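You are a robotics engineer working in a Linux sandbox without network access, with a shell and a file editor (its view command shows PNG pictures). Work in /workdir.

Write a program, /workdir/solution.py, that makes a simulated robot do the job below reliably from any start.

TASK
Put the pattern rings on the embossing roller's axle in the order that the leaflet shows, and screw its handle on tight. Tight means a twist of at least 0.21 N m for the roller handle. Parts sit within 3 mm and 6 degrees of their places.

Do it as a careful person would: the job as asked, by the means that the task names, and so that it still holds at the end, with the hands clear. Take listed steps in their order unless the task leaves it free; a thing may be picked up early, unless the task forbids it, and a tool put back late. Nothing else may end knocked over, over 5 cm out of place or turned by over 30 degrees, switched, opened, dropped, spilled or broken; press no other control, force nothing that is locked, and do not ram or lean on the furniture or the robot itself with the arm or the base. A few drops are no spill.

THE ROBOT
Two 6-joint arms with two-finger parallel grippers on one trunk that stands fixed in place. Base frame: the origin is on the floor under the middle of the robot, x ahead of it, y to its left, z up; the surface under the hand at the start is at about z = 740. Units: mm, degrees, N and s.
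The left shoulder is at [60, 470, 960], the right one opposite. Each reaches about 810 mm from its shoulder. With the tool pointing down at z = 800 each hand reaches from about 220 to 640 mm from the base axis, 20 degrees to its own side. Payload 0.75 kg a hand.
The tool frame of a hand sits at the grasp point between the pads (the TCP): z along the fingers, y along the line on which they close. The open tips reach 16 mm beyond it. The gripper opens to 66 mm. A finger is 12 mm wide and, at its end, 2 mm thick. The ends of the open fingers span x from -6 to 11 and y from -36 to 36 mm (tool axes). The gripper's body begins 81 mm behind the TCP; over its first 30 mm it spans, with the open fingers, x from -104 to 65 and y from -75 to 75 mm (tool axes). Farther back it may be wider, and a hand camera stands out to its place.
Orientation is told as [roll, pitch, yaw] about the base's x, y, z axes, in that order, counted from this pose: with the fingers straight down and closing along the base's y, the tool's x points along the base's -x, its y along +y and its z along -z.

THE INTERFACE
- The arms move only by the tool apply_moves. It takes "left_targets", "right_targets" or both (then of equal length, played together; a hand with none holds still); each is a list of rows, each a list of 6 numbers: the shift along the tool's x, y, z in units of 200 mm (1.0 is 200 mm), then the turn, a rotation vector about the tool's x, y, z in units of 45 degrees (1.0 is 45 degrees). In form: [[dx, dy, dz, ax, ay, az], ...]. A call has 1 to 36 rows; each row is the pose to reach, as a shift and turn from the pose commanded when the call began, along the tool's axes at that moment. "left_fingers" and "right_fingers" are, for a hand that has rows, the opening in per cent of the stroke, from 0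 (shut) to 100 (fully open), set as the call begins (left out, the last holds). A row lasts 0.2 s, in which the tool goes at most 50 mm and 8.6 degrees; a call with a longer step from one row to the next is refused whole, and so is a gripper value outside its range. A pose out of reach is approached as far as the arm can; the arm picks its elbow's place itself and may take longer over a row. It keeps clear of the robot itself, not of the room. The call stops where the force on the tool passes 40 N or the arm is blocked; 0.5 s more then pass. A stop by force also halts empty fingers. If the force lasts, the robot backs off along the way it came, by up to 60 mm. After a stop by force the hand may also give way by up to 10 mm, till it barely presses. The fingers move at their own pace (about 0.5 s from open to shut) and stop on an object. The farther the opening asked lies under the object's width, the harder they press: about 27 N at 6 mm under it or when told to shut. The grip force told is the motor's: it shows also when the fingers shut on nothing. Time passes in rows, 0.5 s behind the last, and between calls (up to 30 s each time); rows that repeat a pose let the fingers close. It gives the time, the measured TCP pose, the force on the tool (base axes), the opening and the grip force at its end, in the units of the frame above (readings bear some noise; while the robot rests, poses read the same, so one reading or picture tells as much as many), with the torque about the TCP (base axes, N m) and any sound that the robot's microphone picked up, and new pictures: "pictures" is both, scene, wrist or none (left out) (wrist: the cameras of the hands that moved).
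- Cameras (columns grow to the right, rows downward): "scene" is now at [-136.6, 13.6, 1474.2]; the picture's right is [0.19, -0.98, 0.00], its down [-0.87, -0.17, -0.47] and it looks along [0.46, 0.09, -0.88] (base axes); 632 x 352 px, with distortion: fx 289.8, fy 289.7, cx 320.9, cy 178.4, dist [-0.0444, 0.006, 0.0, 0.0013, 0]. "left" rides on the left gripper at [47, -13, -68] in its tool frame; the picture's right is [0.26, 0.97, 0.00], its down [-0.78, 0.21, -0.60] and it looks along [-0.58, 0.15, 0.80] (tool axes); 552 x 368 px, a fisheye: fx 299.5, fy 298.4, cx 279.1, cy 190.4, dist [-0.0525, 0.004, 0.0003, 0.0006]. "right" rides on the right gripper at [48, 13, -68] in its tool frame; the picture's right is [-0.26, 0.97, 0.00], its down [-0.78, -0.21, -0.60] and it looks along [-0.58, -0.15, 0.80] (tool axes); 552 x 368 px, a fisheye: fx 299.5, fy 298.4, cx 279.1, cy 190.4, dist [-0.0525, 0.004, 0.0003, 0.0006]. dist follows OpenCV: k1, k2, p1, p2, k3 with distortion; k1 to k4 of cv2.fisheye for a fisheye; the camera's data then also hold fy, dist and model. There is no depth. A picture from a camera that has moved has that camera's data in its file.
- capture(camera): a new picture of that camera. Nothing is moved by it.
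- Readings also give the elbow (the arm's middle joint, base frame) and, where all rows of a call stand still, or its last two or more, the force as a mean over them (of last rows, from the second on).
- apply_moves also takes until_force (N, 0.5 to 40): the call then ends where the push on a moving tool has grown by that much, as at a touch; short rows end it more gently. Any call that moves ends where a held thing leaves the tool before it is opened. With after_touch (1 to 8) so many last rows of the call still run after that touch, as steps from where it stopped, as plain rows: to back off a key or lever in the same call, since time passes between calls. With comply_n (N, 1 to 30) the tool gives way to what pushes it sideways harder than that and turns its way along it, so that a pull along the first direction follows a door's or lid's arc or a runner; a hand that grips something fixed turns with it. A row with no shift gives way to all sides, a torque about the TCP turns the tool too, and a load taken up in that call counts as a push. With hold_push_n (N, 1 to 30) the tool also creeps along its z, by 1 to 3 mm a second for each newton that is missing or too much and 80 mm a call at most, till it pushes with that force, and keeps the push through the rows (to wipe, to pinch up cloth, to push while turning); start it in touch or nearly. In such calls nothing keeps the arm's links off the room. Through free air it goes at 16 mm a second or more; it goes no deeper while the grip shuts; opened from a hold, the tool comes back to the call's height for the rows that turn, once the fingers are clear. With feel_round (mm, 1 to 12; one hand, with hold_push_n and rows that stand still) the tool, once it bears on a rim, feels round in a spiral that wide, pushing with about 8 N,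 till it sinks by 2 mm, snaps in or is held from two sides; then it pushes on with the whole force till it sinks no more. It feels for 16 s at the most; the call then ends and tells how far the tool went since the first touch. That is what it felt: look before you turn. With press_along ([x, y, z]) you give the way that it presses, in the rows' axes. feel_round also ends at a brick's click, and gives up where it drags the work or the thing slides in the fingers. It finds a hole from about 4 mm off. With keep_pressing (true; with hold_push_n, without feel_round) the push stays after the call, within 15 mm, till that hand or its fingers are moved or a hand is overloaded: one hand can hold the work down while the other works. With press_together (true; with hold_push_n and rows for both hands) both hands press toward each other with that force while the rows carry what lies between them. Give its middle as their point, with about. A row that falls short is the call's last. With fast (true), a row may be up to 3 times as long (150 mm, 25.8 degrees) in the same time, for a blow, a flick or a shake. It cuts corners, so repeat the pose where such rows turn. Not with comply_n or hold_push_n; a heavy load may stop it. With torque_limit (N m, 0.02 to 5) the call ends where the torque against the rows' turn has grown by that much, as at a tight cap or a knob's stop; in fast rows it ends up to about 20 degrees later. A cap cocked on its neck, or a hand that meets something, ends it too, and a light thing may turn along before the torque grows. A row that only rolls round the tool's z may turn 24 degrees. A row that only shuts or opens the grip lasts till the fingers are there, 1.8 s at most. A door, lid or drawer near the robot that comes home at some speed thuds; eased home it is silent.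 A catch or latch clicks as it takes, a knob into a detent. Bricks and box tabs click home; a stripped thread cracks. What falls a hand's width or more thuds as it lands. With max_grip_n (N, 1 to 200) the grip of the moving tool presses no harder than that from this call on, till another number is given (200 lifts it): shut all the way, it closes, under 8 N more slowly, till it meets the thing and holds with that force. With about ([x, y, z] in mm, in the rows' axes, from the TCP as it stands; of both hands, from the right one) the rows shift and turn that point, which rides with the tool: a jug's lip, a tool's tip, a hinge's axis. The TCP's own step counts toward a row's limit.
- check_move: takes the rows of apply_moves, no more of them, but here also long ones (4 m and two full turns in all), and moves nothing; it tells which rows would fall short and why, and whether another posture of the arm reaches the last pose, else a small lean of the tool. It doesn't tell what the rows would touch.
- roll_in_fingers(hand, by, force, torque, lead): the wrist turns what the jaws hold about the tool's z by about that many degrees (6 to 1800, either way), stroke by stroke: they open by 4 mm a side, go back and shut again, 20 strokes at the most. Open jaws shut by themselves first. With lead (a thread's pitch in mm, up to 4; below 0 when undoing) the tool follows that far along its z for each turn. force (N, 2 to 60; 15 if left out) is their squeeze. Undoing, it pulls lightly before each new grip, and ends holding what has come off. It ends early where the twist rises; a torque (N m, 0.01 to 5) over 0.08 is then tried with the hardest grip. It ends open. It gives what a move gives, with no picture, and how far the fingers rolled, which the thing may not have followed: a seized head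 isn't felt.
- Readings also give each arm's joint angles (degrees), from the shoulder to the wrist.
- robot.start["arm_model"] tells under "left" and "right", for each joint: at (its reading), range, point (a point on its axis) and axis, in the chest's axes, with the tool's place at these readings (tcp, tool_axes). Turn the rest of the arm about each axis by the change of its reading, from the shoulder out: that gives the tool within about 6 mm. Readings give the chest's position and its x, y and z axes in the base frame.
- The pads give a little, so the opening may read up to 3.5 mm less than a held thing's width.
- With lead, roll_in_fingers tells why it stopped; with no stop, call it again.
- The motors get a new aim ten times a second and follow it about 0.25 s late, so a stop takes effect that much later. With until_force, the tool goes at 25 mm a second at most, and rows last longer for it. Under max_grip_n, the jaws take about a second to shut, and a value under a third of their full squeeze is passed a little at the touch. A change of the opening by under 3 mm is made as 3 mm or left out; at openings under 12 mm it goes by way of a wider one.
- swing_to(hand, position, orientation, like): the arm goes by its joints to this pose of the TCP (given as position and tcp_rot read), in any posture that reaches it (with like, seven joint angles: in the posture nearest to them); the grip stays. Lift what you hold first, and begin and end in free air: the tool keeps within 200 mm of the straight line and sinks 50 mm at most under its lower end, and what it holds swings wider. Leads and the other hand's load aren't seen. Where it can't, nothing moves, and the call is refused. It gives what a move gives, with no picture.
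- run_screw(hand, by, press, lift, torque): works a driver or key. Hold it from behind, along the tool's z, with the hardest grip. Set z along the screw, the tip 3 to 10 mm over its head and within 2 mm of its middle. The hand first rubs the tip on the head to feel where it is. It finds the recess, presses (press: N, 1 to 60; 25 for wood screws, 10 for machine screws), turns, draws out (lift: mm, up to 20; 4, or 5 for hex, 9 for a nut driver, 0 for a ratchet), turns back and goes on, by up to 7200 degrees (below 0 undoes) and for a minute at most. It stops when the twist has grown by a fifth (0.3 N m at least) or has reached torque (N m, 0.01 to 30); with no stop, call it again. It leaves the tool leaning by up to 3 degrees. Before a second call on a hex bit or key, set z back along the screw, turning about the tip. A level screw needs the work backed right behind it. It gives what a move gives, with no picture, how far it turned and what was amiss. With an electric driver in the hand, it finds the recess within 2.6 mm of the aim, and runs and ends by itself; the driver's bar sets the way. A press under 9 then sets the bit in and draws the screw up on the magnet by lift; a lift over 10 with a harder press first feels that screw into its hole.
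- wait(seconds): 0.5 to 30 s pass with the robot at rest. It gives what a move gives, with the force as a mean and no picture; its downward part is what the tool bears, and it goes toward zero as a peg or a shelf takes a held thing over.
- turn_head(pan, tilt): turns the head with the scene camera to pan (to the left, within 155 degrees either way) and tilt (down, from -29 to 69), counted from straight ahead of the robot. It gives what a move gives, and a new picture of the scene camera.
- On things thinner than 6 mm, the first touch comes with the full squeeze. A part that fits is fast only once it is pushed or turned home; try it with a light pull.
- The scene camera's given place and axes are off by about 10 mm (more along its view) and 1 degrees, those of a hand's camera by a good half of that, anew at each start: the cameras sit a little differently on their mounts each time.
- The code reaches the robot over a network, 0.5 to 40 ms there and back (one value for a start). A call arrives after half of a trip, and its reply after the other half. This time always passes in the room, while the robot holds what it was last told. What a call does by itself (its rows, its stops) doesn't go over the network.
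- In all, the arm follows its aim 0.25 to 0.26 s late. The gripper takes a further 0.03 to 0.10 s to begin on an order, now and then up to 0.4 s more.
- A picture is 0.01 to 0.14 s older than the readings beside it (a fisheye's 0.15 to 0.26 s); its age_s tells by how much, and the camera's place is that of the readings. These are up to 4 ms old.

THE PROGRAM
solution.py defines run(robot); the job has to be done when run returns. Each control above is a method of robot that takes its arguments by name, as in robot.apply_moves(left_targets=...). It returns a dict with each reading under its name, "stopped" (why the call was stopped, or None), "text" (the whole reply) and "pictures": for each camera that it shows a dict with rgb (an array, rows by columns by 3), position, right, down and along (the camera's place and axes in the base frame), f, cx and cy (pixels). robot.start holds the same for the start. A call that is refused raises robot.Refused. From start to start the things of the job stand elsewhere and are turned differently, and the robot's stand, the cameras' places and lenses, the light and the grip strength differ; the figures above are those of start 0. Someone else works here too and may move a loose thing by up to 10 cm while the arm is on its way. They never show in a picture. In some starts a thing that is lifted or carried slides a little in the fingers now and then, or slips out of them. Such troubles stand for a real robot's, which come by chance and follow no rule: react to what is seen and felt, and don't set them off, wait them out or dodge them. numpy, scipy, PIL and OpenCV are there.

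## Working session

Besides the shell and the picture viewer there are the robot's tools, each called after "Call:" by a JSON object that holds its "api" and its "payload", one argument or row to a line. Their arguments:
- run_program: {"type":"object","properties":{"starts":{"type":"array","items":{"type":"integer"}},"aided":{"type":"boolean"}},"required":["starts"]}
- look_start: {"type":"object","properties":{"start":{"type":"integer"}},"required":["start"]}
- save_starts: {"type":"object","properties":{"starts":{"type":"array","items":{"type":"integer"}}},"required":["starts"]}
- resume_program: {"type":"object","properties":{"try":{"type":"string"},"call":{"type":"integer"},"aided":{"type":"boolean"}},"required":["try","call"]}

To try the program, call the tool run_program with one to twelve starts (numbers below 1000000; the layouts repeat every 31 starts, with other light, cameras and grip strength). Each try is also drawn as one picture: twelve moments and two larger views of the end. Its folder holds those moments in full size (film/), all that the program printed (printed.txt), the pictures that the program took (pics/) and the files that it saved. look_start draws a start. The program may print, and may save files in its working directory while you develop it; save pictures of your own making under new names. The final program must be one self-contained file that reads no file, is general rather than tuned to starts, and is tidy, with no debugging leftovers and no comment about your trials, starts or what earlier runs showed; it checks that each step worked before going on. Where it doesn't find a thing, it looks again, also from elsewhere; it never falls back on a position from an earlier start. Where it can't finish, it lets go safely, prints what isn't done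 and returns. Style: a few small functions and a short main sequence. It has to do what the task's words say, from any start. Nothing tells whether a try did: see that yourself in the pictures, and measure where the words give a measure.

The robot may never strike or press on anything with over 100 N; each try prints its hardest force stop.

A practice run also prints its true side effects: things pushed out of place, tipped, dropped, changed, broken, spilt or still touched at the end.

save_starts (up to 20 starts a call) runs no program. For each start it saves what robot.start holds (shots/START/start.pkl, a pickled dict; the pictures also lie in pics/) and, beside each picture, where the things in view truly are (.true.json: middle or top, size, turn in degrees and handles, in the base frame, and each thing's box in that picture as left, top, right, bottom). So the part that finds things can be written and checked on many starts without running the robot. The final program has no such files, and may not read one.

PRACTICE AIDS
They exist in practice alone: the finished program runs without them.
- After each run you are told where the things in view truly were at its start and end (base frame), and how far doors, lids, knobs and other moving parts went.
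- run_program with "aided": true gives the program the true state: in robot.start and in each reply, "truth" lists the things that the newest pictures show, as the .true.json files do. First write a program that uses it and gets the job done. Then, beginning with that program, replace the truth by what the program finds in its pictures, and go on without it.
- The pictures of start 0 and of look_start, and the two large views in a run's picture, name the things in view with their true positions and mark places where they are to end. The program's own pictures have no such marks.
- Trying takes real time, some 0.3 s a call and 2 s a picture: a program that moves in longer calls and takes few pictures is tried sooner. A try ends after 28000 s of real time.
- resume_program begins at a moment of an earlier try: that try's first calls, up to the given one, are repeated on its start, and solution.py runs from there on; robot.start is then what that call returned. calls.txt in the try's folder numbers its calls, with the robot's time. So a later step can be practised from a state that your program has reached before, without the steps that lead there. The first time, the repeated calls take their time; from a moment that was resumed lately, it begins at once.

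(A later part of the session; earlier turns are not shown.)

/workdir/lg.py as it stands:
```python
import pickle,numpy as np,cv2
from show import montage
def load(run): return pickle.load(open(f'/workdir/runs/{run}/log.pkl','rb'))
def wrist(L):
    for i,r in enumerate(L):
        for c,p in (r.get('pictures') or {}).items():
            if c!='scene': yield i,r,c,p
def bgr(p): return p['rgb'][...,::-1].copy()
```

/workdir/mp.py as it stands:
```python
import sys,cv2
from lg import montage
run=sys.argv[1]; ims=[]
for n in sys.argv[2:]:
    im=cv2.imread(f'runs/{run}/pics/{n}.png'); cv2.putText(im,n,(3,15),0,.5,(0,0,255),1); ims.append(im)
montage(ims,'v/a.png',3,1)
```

View /workdir/runs/046_start520010/film.png

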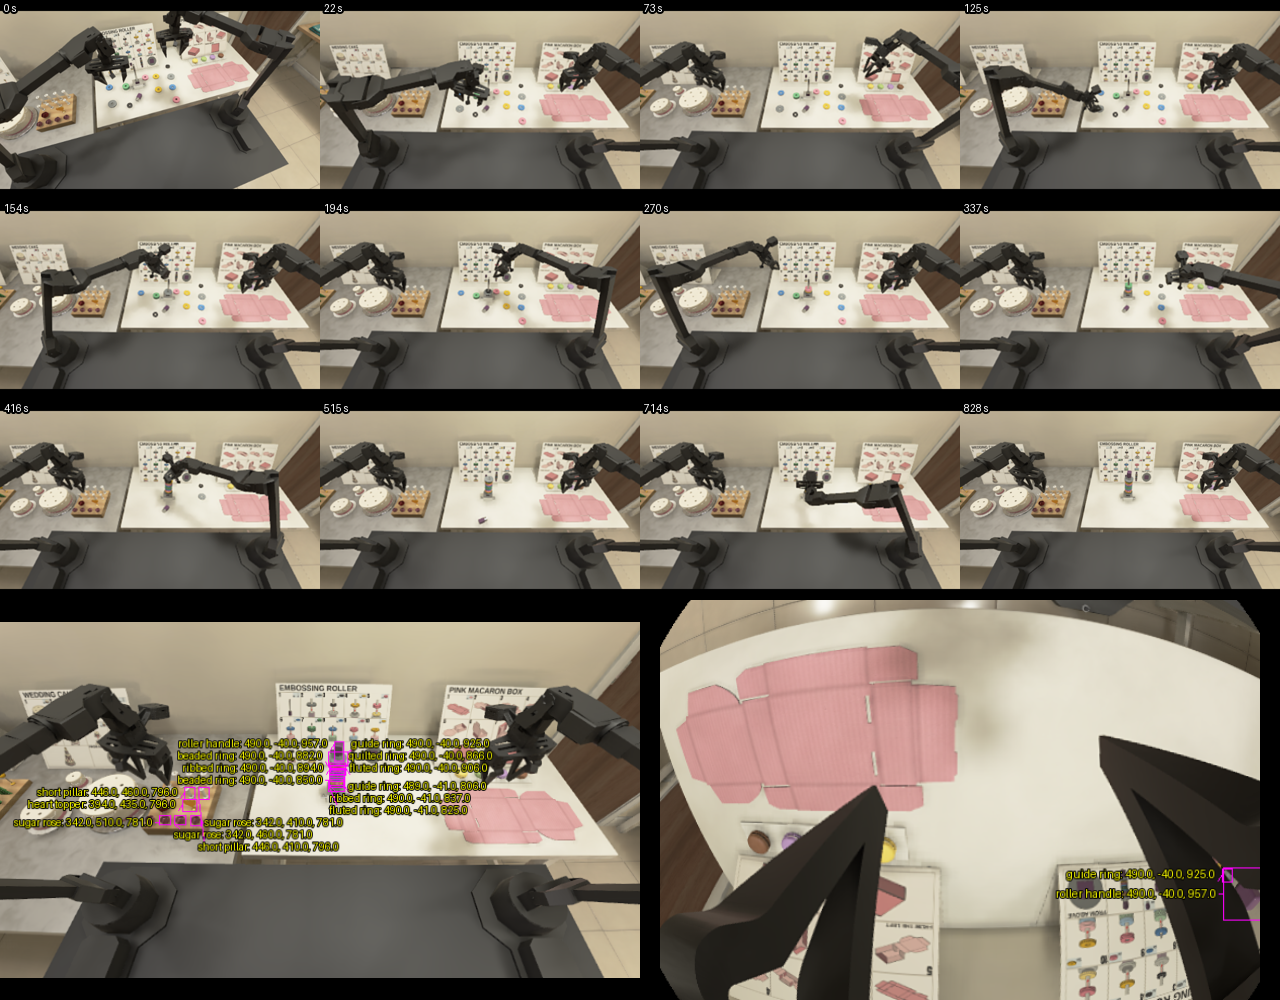

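Call:
{"api": "run_program", "payload": {
  "starts": [520013,520014,520015,520016,520017,520018,520019,520020]
}}

```text
start 520013: the program ran to its end; ended at 872 s after 469 calls; force stops 0; side effects: none; picture: runs/047_start520013/film.png
truly, at the start (base frame, mm): guide ring middle [626.0, 119.0, 744.0], turned -79.0 degrees; spacer ring middle [515.0, -176.0, 745.0], turned -19.0 degrees; fluted ring middle [464.0, 9.0, 744.0], turned 112.0 degrees; ribbed ring middle [333.0, 34.0, 747.0], turned -135.0 degrees; beaded ring middle [632.0, 36.0, 745.0], turned -26.0 degrees; quilted ring middle [577.0, 240.0, 751.0], turned 3.0 degrees; beaded ring middle [503.0, -313.0, 745.0], turned -133.0 degrees; ribbed ring middle [478.0, 247.0, 747.0], turned -170.0 degrees; fluted ring middle [630.0, -97.0, 744.0], turned -130.0 degrees; spacer ring middle [404.0, 151.0, 745.0], turned 32.0 degrees; guide ring middle [423.0, -177.0, 744.0], turned 177.0 degrees; roller handle middle [411.0, -79.0, 754.0], turned 88.0 degrees; roller axle middle [540.0, 10.0, 845.0], turned -90.0 degrees; sugar rose middle [392.0, 460.0, 781.0], turned -90.0 degrees; pink macaron box inner wall middle [462.0, -388.0, 741.0], turned to 0.0 degrees (shut 90.0, open 0.0); heart topper middle [444.0, 485.0, 796.0], turned -90.0 degrees
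truly, at the end (base frame, mm): guide ring middle [540.0, 10.0, 806.0], turned -89.0 degrees; spacer ring middle [540.0, 10.0, 916.0], turned 5.0 degrees; fluted ring middle [541.0, 10.0, 825.0], turned 117.0 degrees; ribbed ring middle [541.0, 10.0, 837.0], turned -91.0 degrees; beaded ring middle [540.0, 10.0, 850.0], turned -19.0 degrees; quilted ring middle [540.0, 10.0, 866.0], turned 2.0 degrees; beaded ring middle [541.0, 10.0, 882.0], turned -95.0 degrees; ribbed ring middle [540.0, 10.0, 894.0], turned -174.0 degrees; fluted ring middle [540.0, 10.0, 906.0], turned -128.0 degrees; spacer ring middle [540.0, 9.0, 816.0], turned 51.0 degrees; guide ring middle [540.0, 10.0, 925.0], turned -178.0 degrees; roller handle middle [540.0, 10.0, 957.0], turned -150.0 degrees; sugar rose middle [392.0, 460.0, 781.0], turned -90.0 degrees; heart topper middle [444.0, 485.0, 796.0], turned -90.0 degrees; sugar rose middle [392.0, 510.0, 781.0], turned -90.0 degrees; sugar rose middle [392.0, 560.0, 781.0], turned -90.0 degrees
truly, parts that move: pink macaron box inner wall turns from 90 (shut) to 0 (open) degrees: 0 at the start, 0 to 0 on the way, 0 at the end; pink macaron box right front ear turns from 90 (shut) to 0 (open) degrees: -0 at the start, -0 to -0 on the way, -0 at the end; pink macaron box right side turns from 90 (shut) to 0 (open) degrees: -0 at the start, -0 to -0 on the way, -0 at the end; pink macaron box wall top turns from 90 (shut) to 0 (open) degrees: -0 at the start, -0 to -0 on the way, -0 at the end; pink macaron box front wall turns from 90 (shut) to 0 (open) degrees: -0 at the start, -0 to -0 on the way, -0 at the end; pink macaron box left front ear turns from 90 (shut) to 0 (open) degrees: -0 at the start, -0 to -0 on the way, -0 at the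 end
The rings are on the axle and the handle is tight.

start 520014: the program ran to its end; ended at 851 s after 478 calls; force stops 0; side effects: none; picture: runs/047_start520014/film.png
truly, at the start (base frame, mm): guide ring middle [382.0, 168.0, 744.0], turned -45.0 degrees; spacer ring middle [569.0, -58.0, 745.0], turned 26.0 degrees; fluted ring middle [566.0, 223.0, 744.0], turned 6.0 degrees; ribbed ring middle [366.0, 13.0, 747.0], turned 38.0 degrees; beaded ring middle [474.0, 141.0, 745.0], turned 127.0 degrees; quilted ring middle [611.0, 17.0, 751.0], turned 97.0 degrees; beaded ring middle [417.0, -159.0, 745.0], turned 68.0 degrees; ribbed ring middle [369.0, 308.0, 747.0], turned -169.0 degrees; fluted ring middle [576.0, -245.0, 744.0], turned -106.0 degrees; spacer ring middle [652.0, 191.0, 745.0], turned 37.0 degrees; guide ring middle [520.0, -143.0, 744.0], turned 29.0 degrees; roller handle middle [495.0, -57.0, 754.0], turned 8.0 degrees; roller axle middle [540.0, 60.0, 845.0], turned -90.0 degrees
truly, at the end (base frame, mm): guide ring middle [539.0, 60.0, 806.0], turned -27.0 degrees; spacer ring middle [540.0, 60.0, 916.0], turned -15.0 degrees; fluted ring middle [540.0, 60.0, 825.0], turned -3.0 degrees; ribbed ring middle [540.0, 60.0, 837.0], turned 54.0 degrees; beaded ring middle [540.0, 60.0, 850.0], turned 145.0 degrees; quilted ring middle [540.0, 60.0, 866.0], turned 96.0 degrees; beaded ring middle [540.0, 60.0, 882.0], turned 95.0 degrees; ribbed ring middle [540.0, 60.0, 894.0], turned -165.0 degrees; fluted ring middle [540.0, 60.0, 906.0], turned -61.0 degrees; guide ring middle [540.0, 60.0, 925.0], turned 62.0 degrees; roller handle middle [540.0, 60.0, 957.0], turned 121.0 degrees; sugar rose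 middle [392.0, 510.0, 781.0], turned -90.0 degrees; heart topper middle [444.0, 535.0, 796.0], turned -90.0 degrees; pink macaron box right front ear middle [367.0, -391.0, 741.0], turned to -0.0 degrees (shut 90.0, open 0.0); sugar rose middle [392.0, 560.0, 781.0], turned -90.0 degrees; pink macaron box right side middle [367.0, -493.0, 741.0], turned to -0.0 degrees (shut 90.0, open 0.0)
truly, parts that move: pink macaron box right front ear turns from 90 (shut) to 0 (open) degrees: -0 at the start, -0 to -0 on the way, -0 at the end; pink macaron box right side turns from 90 (shut) to 0 (open) degrees: -0 at the start, -0 to -0 on the way, -0 at the end; pink macaron box front wall turns from 90 (shut) to 0 (open) degrees: -0 at the start, -0 to -0 on the way, -0 at the end; pink macaron box wall top turns from 90 (shut) to 0 (open) degrees: -0 at the start, -0 to -0 on the way, -0 at the end; pink macaron box inner wall turns from 90 (shut) to 0 (open) degrees: 0 at the start, 0 to 0 on the way, 0 at the end; pink macaron box left front ear turns from 90 (shut) to 0 (open) degrees: -0 at the start, -0 to -0 on the way, -0 at the end
The rings are on the axle and the handle is tight.

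start 520015: the program ran to its end; ended at 968 s after 505 calls; force stops 0; side effects: none; picture: runs/047_start520015/film.png
truly, at the start (base frame, mm): guide ring middle [471.0, 86.0, 744.0], turned 137.0 degrees; spacer ring middle [502.0, -216.0, 745.0], turned -79.0 degrees; fluted ring middle [538.0, 234.0, 744.0], turned -23.0 degrees; ribbed ring middle [433.0, -106.0, 747.0], turned 69.0 degrees; beaded ring middle [286.0, 193.0, 745.0], turned -161.0 degrees; quilted ring middle [409.0, 172.0, 751.0], turned 2.0 degrees; beaded ring middle [366.0, -273.0, 745.0], turned 106.0 degrees; ribbed ring middle [370.0, 245.0, 747.0], turned 34.0 degrees; fluted ring middle [351.0, -189.0, 744.0], turned 0.0 degrees; spacer ring middle [313.0, 60.0, 745.0], turned -40.0 degrees; guide ring middle [520.0, -91.0, 744.0], turned 23.0 degrees; roller handle middle [389.0, 75.0, 754.0], turned -123.0 degrees; roller axle middle [440.0, 10.0, 845.0], turned -90.0 degrees; pink macaron box inner wall middle [362.0, -388.0, 741.0], turned to 0.0 degrees (shut 90.0, open 0.0); pink macaron box wall top middle [362.0, -415.0, 741.0], turned to -0.0 degrees (shut 90.0, open 0.0); pink macaron box right front ear middle [266.0, -441.0, 741.0], turned to -0.0 degrees (shut 90.0, open 0.0)
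truly, at the end (base frame, mm): guide ring middle [440.0, 10.0, 925.0], turned -176.0 degrees; spacer ring middle [440.0, 10.0, 916.0], turned -40.0 degrees; fluted ring middle [440.0, 10.0, 906.0], turned -30.0 degrees; ribbed ring middle [440.0, 11.0, 837.0], turned 94.0 degrees; beaded ring middle [441.0, 11.0, 850.0], turned 177.0 degrees; quilted ring middle [440.0, 11.0, 866.0], turned 9.0 degrees; beaded ring middle [441.0, 10.0, 882.0], turned 142.0 degrees; ribbed ring middle [440.0, 10.0, 894.0], turned 37.0 degrees; fluted ring middle [441.0, 11.0, 825.0], turned 32.0 degrees; guide ring middle [440.0, 10.0, 806.0], turned 55.0 degrees; roller handle middle [440.0, 10.0, 957.0], turned 76.0 degrees; heart topper middle [344.0, 485.0, 796.0], turned -90.0 degrees; sugar rose middle [292.0, 460.0, 781.0], turned -90.0 degrees; short pillar middle [396.0, 460.0, 796.0], turned -90.0 degrees; sugar rose middle [292.0, 510.0, 781.0], turned -90.0 degrees; short pillar middle [396.0, 510.0, 796.0], turned -90.0 degrees
truly, parts that move: pink macaron box inner wall turns from 90 (shut) to 0 (open) degrees: 0 at the start, 0 to 0 on the way, 0 at the end; pink macaron box wall top turns from 90 (shut) to 0 (open) degrees: -0 at the start, -0 to -0 on the way, -0 at the end; pink macaron box right front ear turns from 90 (shut) to 0 (open) degrees: -0 at the start, -0 to -0 on the way, -0 at the end; pink macaron box front wall turns from 90 (shut) to 0 (open) degrees: -0 at the start, -0 to -0 on the way, -0 at the end; pink macaron box left front ear turns from 90 (shut) to 0 (open) degrees: -0 at the start, -0 to -0 on the way, -0 at the end
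Trying again: the right hand was stopped: stopped in row 3 (right hand): the held thing left the tool; the commanded pose is now the measured one
The rings are on the axle and the handle is tight.

start 520016: the program ran to its end; ended at 839 s after 443 calls; force stops 0; side effects: none; picture: runs/047_start520016/film.png
truly, at the start (base frame, mm): guide ring middle [306.0, 275.0, 744.0], turned -82.0 degrees; spacer ring middle [520.0, -48.0, 745.0], turned 173.0 degrees; fluted ring middle [382.0, -38.0, 744.0], turned -92.0 degrees; ribbed ring middle [408.0, -135.0, 747.0], turned -79.0 degrees; beaded ring middle [387.0, 170.0, 745.0], turned -1.0 degrees; quilted ring middle [522.0, 202.0, 751.0], turned -82.0 degrees; beaded ring middle [594.0, -248.0, 745.0], turned 75.0 degrees; ribbed ring middle [479.0, 305.0, 747.0], turned 88.0 degrees; fluted ring middle [336.0, 38.0, 744.0], turned -18.0 degrees; spacer ring middle [504.0, 83.0, 745.0], turned -123.0 degrees; guide ring middle [265.0, -44.0, 744.0], turned 176.0 degrees; roller handle middle [315.0, -223.0, 754.0], turned -107.0 degrees; roller axle middle [440.0, 60.0, 845.0], turned -90.0 degrees; leaflet middle [673.0, 37.0, 873.0], turned -93.0 degrees; pink macaron box inner wall middle [362.0, -338.0, 741.0], turned to 0.0 degrees (shut 90.0, open 0.0); pink macaron box wall top middle [362.0, -365.0, 741.0], turned to -0.0 degrees (shut 90.0, open 0.0)
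truly, at the end (base frame, mm): guide ring middle [440.0, 60.0, 925.0], turned -68.0 degrees; fluted ring middle [440.0, 60.0, 906.0], turned -103.0 degrees; ribbed ring middle [440.0, 60.0, 837.0], turned -64.0 degrees; beaded ring middle [440.0, 60.0, 850.0], turned 13.0 degrees; quilted ring middle [440.0, 60.0, 866.0], turned -81.0 degrees; beaded ring middle [440.0, 60.0, 882.0], turned 115.0 degrees; ribbed ring middle [440.0, 60.0, 894.0], turned 81.0 degrees; fluted ring middle [440.0, 60.0, 825.0], turned -16.0 degrees; spacer ring middle [440.0, 60.0, 916.0], turned -68.0 degrees; guide ring middle [440.0, 60.0, 806.0], turned -122.0 degrees; roller handle middle [440.0, 60.0, 957.0], turned -145.0 degrees; heart topper middle [344.0, 535.0, 796.0], turned -90.0 degrees; sugar rose middle [292.0, 510.0, 781.0], turned -90.0 degrees; short pillar middle [396.0, 510.0, 796.0], turned -90.0 degrees; sugar rose middle [292.0, 560.0, 781.0], turned -90.0 degrees; long pillar middle [448.0, 510.0, 802.0], turned -90.0 degrees
truly, parts that move: pink macaron box inner wall turns from 90 (shut) to 0 (open) degrees: 0 at the start, 0 to 0 on the way, 0 at the end; pink macaron box wall top turns from 90 (shut) to 0 (open) degrees: -0 at the start, -0 to -0 on the way, -0 at the end; pink macaron box right front ear turns from 90 (shut) to 0 (open) degrees: -0 at the start, -0 to -0 on the way, -0 at the end; pink macaron box front wall turns from 90 (shut) to 0 (open) degrees: -0 at the start, -0 to -0 on the way, -0 at the end; pink macaron box left front ear turns from 90 (shut) to 0 (open) degrees: -0 at the start, -0 to -0 on the way, -0 at the end
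The rings are on the axle and the handle is tight.

start 520017: the program ran to its end; ended at 805 s after 421 calls; force stops 0; side effects: none; picture: runs/047_start520017/film.png
truly, at the start (base frame, mm): guide ring middle [337.0, 195.0, 744.0], turned 1.0 degrees; spacer ring middle [308.0, 74.0, 745.0], turned 164.0 degrees; fluted ring middle [245.0, -10.0, 744.0], turned 120.0 degrees; ribbed ring middle [411.0, -213.0, 747.0], turned -16.0 degrees; beaded ring middle [553.0, 255.0, 745.0], turned -156.0 degrees; quilted ring middle [345.0, -9.0, 751.0], turned -28.0 degrees; beaded ring middle [232.0, 107.0, 745.0], turned -23.0 degrees; ribbed ring middle [473.0, 115.0, 747.0], turned 100.0 degrees; fluted ring middle [456.0, -79.0, 744.0], turned -161.0 degrees; spacer ring middle [509.0, 15.0, 745.0], turned 109.0 degrees; guide ring middle [316.0, -217.0, 744.0], turned -74.0 degrees; roller handle middle [456.0, -283.0, 754.0], turned -22.0 degrees; roller axle middle [440.0, 10.0, 845.0], turned -90.0 degrees; leaflet middle [667.0, -35.0, 873.0], turned -89.0 degrees; sugar rose middle [292.0, 460.0, 781.0], turned -90.0 degrees; pink macaron box inner wall middle [362.0, -388.0, 741.0], turned to 0.0 degrees (shut 90.0, open 0.0)
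truly, at the end (base frame, mm): guide ring middle [441.0, 10.0, 806.0], turned 15.0 degrees; spacer ring middle [440.0, 10.0, 816.0], turned 156.0 degrees; fluted ring middle [440.0, 11.0, 906.0], turned 59.0 degrees; ribbed ring middle [441.0, 10.0, 894.0], turned 17.0 degrees; beaded ring middle [441.0, 10.0, 850.0], turned -164.0 degrees; quilted ring middle [440.0, 11.0, 866.0], turned -21.0 degrees; beaded ring middle [440.0, 10.0, 882.0], turned -96.0 degrees; ribbed ring middle [440.0, 10.0, 837.0], turned 89.0 degrees; fluted ring middle [441.0, 10.0, 825.0], turned -174.0 degrees; spacer ring middle [440.0, 10.0, 916.0], turned 121.0 degrees; guide ring middle [440.0, 10.0, 925.0], turned -51.0 degrees; roller handle middle [440.0, 10.0, 957.0], turned -157.0 degrees; heart topper middle [344.0, 485.0, 796.0], turned -90.0 degrees; sugar rose middle [292.0, 460.0, 781.0], turned -90.0 degrees; short pillar middle [396.0, 460.0, 796.0], turned -90.0 degrees; sugar rose middle [292.0, 510.0, 781.0], turned -90.0 degrees
truly, parts that move: pink macaron box inner wall turns from 90 (shut) to 0 (open) degrees: 0 at the start, 0 to 0 on the way, 0 at the end; pink macaron box right front ear turns from 90 (shut) to 0 (open) degrees: -0 at the start, -0 to -0 on the way, -0 at the end; pink macaron box wall top turns from 90 (shut) to 0 (open) degrees: -0 at the start, -0 to -0 on the way, -0 at the end; pink macaron box front wall turns from 90 (shut) to 0 (open) degrees: -0 at the start, -0 to -0 on the way, -0 at the end; pink macaron box left front ear turns from 90 (shut) to 0 (open) degrees: -0 at the start, -0 to -0 on the way, -0 at the end
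The rings are on the axle and the handle is tight.

start 520018: the program ran to its end; ended at 794 s after 429 calls; force stops 0; side effects: none; picture: runs/047_start520018/film.png
truly, at the start (base frame, mm): guide ring middle [326.0, 142.0, 744.0], turned -78.0 degrees; spacer ring middle [251.0, 137.0, 745.0], turned 72.0 degrees; fluted ring middle [591.0, 224.0, 744.0], turned 86.0 degrees; ribbed ring middle [365.0, -300.0, 747.0], turned 38.0 degrees; beaded ring middle [499.0, -46.0, 745.0], turned -104.0 degrees; quilted ring middle [295.0, -27.0, 751.0], turned 158.0 degrees; beaded ring middle [374.0, -4.0, 745.0], turned 20.0 degrees; ribbed ring middle [433.0, 95.0, 747.0], turned -103.0 degrees; fluted ring middle [359.0, -105.0, 744.0], turned 99.0 degrees; spacer ring middle [475.0, -160.0, 745.0], turned 35.0 degrees; guide ring middle [269.0, -227.0, 744.0], turned 129.0 degrees; roller handle middle [545.0, -208.0, 754.0], turned 175.0 degrees; roller axle middle [440.0, -40.0, 845.0], turned -90.0 degrees; pink macaron box inner wall middle [362.0, -438.0, 741.0], turned to 0.0 degrees (shut 90.0, open 0.0); pink macaron box wall top middle [362.0, -465.0, 741.0], turned to -0.0 degrees (shut 90.0, open 0.0); pink macaron box front wall middle [362.0, -492.0, 741.0], turned to -0.0 degrees (shut 90.0, open 0.0)
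truly, at the end (base frame, mm): guide ring middle [440.0, -39.0, 806.0], turned -98.0 degrees; fluted ring middle [440.0, -40.0, 906.0], turned 63.0 degrees; ribbed ring middle [440.0, -40.0, 894.0], turned 73.0 degrees; beaded ring middle [440.0, -40.0, 882.0], turned -139.0 degrees; quilted ring middle [440.0, -39.0, 866.0], turned 165.0 degrees; beaded ring middle [440.0, -39.0, 850.0], turned 18.0 degrees; ribbed ring middle [440.0, -40.0, 837.0], turned -97.0 degrees; fluted ring middle [440.0, -40.0, 825.0], turned 93.0 degrees; spacer ring middle [440.0, -40.0, 816.0], turned 64.0 degrees; guide ring middle [440.0, -40.0, 925.0], turned 82.0 degrees; roller handle middle [440.0, -40.0, 957.0], turned -175.0 degrees; heart topper middle [344.0, 435.0, 796.0], turned -90.0 degrees; sugar rose middle [292.0, 410.0, 781.0], turned -90.0 degrees; sugar rose middle [292.0, 460.0, 781.0], turned -90.0 degrees; short pillar middle [396.0, 410.0, 796.0], turned -90.0 degrees; short pillar middle [396.0, 460.0, 796.0], turned -90.0 degrees
truly, parts that move: pink macaron box inner wall turns from 90 (shut) to 0 (open) degrees: 0 at the start, 0 to 0 on the way, 0 at the end; pink macaron box wall top turns from 90 (shut) to 0 (open) degrees: -0 at the start, -0 to -0 on the way, -0 at the end; pink macaron box front wall turns from 90 (shut) to 0 (open) degrees: -0 at the start, -0 to -0 on the way, -0 at the end; pink macaron box right front ear turns from 90 (shut) to 0 (open) degrees: -0 at the start, -0 to -0 on the way, -0 at the end; pink macaron box left front ear turns from 90 (shut) to 0 (open) degrees: -0 at the start, -0 to -0 on the way, -0 at the end
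The rings are on the axle and the handle is tight.

start 520019: the program ran to its end; ended at 797 s after 434 calls; force stops 0; side effects: none; picture: runs/047_start520019/film.png
truly, at the start (base frame, mm): guide ring middle [324.0, 205.0, 744.0], turned -169.0 degrees; spacer ring middle [459.0, -286.0, 745.0], turned -51.0 degrees; fluted ring middle [490.0, 123.0, 744.0], turned 128.0 degrees; ribbed ring middle [509.0, -76.0, 747.0], turned -97.0 degrees; beaded ring middle [271.0, 113.0, 745.0], turned -171.0 degrees; quilted ring middle [289.0, -75.0, 751.0], turned 6.0 degrees; beaded ring middle [437.0, -196.0, 745.0], turned -179.0 degrees; ribbed ring middle [414.0, 131.0, 747.0], turned 89.0 degrees; fluted ring middle [250.0, -229.0, 744.0], turned -23.0 degrees; spacer ring middle [289.0, 38.0, 745.0], turned -4.0 degrees; guide ring middle [364.0, -116.0, 744.0], turned 11.0 degrees; roller handle middle [529.0, -172.0, 754.0], turned -58.0 degrees; roller axle middle [440.0, 10.0, 845.0], turned -90.0 degrees; pink macaron box inner wall middle [362.0, -388.0, 741.0], turned to 0.0 degrees (shut 90.0, open 0.0); pink macaron box wall top middle [362.0, -415.0, 741.0], turned to -0.0 degrees (shut 90.0, open 0.0); pink macaron box front wall middle [362.0, -443.0, 741.0], turned to -0.0 degrees (shut 90.0, open 0.0)
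truly, at the end (base frame, mm): guide ring middle [440.0, 10.0, 925.0], turned -157.0 degrees; spacer ring middle [440.0, 10.0, 916.0], turned 0.0 degrees; fluted ring middle [440.0, 10.0, 825.0], turned 115.0 degrees; ribbed ring middle [440.0, 10.0, 837.0], turned -86.0 degrees; beaded ring middle [440.0, 10.0, 850.0], turned 154.0 degrees; quilted ring middle [440.0, 10.0, 866.0], turned 31.0 degrees; beaded ring middle [440.0, 10.0, 882.0], turned -155.0 degrees; ribbed ring middle [440.0, 10.0, 894.0], turned 101.0 degrees; fluted ring middle [440.0, 10.0, 906.0], turned -75.0 degrees; guide ring middle [440.0, 10.0, 806.0], turned 22.0 degrees; roller handle middle [440.0, 10.0, 957.0], turned -153.0 degrees; heart topper middle [344.0, 485.0, 796.0], turned -90.0 degrees; sugar rose middle [292.0, 460.0, 781.0], turned -90.0 degrees; short pillar middle [396.0, 460.0, 796.0], turned -90.0 degrees; sugar rose middle [292.0, 510.0, 781.0], turned -90.0 degrees; short pillar middle [396.0, 510.0, 796.0], turned -90.0 degrees
truly, parts that move: pink macaron box inner wall turns from 90 (shut) to 0 (open) degrees: 0 at the start, 0 to 0 on the way, 0 at the end; pink macaron box wall top turns from 90 (shut) to 0 (open) degrees: -0 at the start, -0 to -0 on the way, -0 at the end; pink macaron box front wall turns from 90 (shut) to 0 (open) degrees: -0 at the start, -0 to -0 on the way, -0 at the end; pink macaron box right front ear turns from 90 (shut) to 0 (open) degrees: -0 at the start, -0 to -0 on the way, -0 at the end; pink macaron box left front ear turns from 90 (shut) to 0 (open) degrees: -0 at the start, -0 to -0 on the way, -0 at the end
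The rings are on the axle and the handle is tight.

start 520020: the program ran to its end; ended at 994 s after 511 calls; force stops 0; side effects: none; picture: runs/047_start520020/film.png
truly, at the start (base frame, mm): guide ring middle [366.0, 187.0, 744.0], turned 129.0 degrees; spacer ring middle [581.0, 71.0, 745.0], turned 92.0 degrees; fluted ring middle [523.0, -170.0, 744.0], turned -70.0 degrees; ribbed ring middle [371.0, -326.0, 747.0], turned 151.0 degrees; beaded ring middle [617.0, -16.0, 745.0], turned -148.0 degrees; quilted ring middle [619.0, -122.0, 751.0], turned 15.0 degrees; beaded ring middle [538.0, -282.0, 745.0], turned -50.0 degrees; ribbed ring middle [371.0, -98.0, 747.0], turned -154.0 degrees; fluted ring middle [624.0, -218.0, 744.0], turned -97.0 degrees; spacer ring middle [580.0, 202.0, 745.0], turned -159.0 degrees; guide ring middle [390.0, 48.0, 744.0], turned -21.0 degrees; roller handle middle [431.0, -201.0, 754.0], turned -128.0 degrees; roller axle middle [540.0, -40.0, 845.0], turned -90.0 degrees; sugar rose middle [392.0, 410.0, 781.0], turned -90.0 degrees; pink macaron box inner wall middle [462.0, -438.0, 741.0], turned to 0.0 degrees (shut 90.0, open 0.0); pink macaron box right front ear middle [367.0, -491.0, 741.0], turned to -0.0 degrees (shut 90.0, open 0.0)
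truly, at the end (base frame, mm): guide ring middle [540.0, -40.0, 925.0], turned 117.0 degrees; fluted ring middle [540.0, -40.0, 906.0], turned -64.0 degrees; ribbed ring middle [540.0, -40.0, 894.0], turned 145.0 degrees; beaded ring middle [540.0, -40.0, 882.0], turned -157.0 degrees; quilted ring middle [540.0, -40.0, 866.0], turned 23.0 degrees; beaded ring middle [540.0, -40.0, 850.0], turned -12.0 degrees; ribbed ring middle [540.0, -40.0, 837.0], turned -146.0 degrees; fluted ring middle [540.0, -40.0, 825.0], turned -82.0 degrees; spacer ring middle [540.0, -40.0, 916.0], turned -165.0 degrees; guide ring middle [539.0, -40.0, 806.0], turned -38.0 degrees; roller handle middle [540.0, -40.0, 957.0], turned 166.0 degrees; sugar rose middle [392.0, 410.0, 781.0], turned -90.0 degrees; sugar rose middle [392.0, 460.0, 781.0], turned -90.0 degrees; heart topper middle [444.0, 435.0, 796.0], turned -90.0 degrees; sugar rose middle [392.0, 510.0, 781.0], turned -90.0 degrees; sugar rose middle [392.0, 560.0, 781.0], turned -90.0 degrees
truly, parts that move: pink macaron box inner wall turns from 90 (shut) to 0 (open) degrees: 0 at the start, 0 to 0 on the way, 0 at the end; pink macaron box right front ear turns from 90 (shut) to 0 (open) degrees: -0 at the start, -0 to -0 on the way, -0 at the end; pink macaron box wall top turns from 90 (shut) to 0 (open) degrees: -0 at the start, -0 to -0 on the way, -0 at the end; pink macaron box front wall turns from 90 (shut) to 0 (open) degrees: -0 at the start, -0 to -0 on the way, -0 at the end; pink macaron box left front ear turns from 90 (shut) to 0 (open) degrees: -0 at the start, -0 to -0 on the way, -0 at the end
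Trying again: the axle's tip does not show
The rings are on the axle and the handle is tight.
```

```bash
cd /workdir; ls runs/047_start520020/pics | grep png | sort -n | tr '\n' ' ' | sed 's/.png//g'; echo; ls runs/047_start520015/pics | grep png | sort -n | tr '\n' ' ' | sed 's/.png//g'
```

```text
000_left 000_right 000_scene 006_scene 009_left 011_left 015_left 018_left 020_left 023_left 027_right 029_right 033_right 036_right 038_right 041_right 047_left 052_left 057_left 062_left 068_right 071_right 073_right 077_right 086_right 098_right 104_left 106_left 110_left 113_left 121_left 136_left 143_right 151_right 164_right 169_right 177_right 193_right 198_right 206_right 218_right 223_right 233_right 243_right 250_left 258_left 268_left 275_right 283_right 292_right 297_right 304_right 312_right 318_left 326_left 344_left 346_left 349_left 351_left 353_left 356_left 360_right 362_right 365_right 367_right 370_right 372_right 375_right 377_right 379_right 383_right 390_right 397_right 403_right 411_right 418_right 421_right 427_right 439_right 443_right 445_right 448_right 550_right 
000_left 000_right 000_scene 006_scene 009_left 011_left 015_left 018_left 020_left 023_left 027_right 029_right 033_right 036_right 038_right 041_right 045_right 048_right 050_right 054_right 071_left 073_left 077_left 079_left 082_left 084_left 089_right 092_right 095_right 098_right 100_right 102_right 106_left 108_left 110_left 113_left 115_left 117_left 123_right 130_right 142_right 148_right 157_right 169_right 175_right 183_right 196_right 199_right 201_right 206_right 214_right 229_right 232_right 236_right 247_right 258_right 264_left 274_left 285_left 292_right 300_right 308_right 315_left 326_left 335_left 340_left 350_left 358_left 364_right 371_right 379_right 385_left 393_left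 400_left 406_left 427_left 437_left 440_left 442_left 446_left 540_left 
```

```bash
cd /workdir && python3 mp.py 047_start520020 258_left 318_left 326_left
```

```text
(no output)
```

View /workdir/v/a.png

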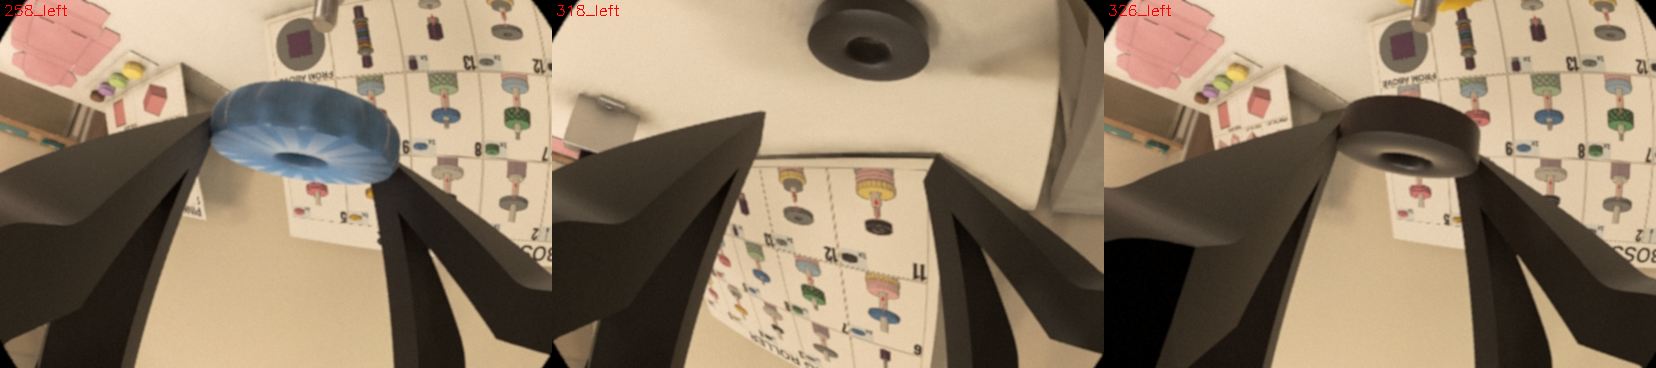

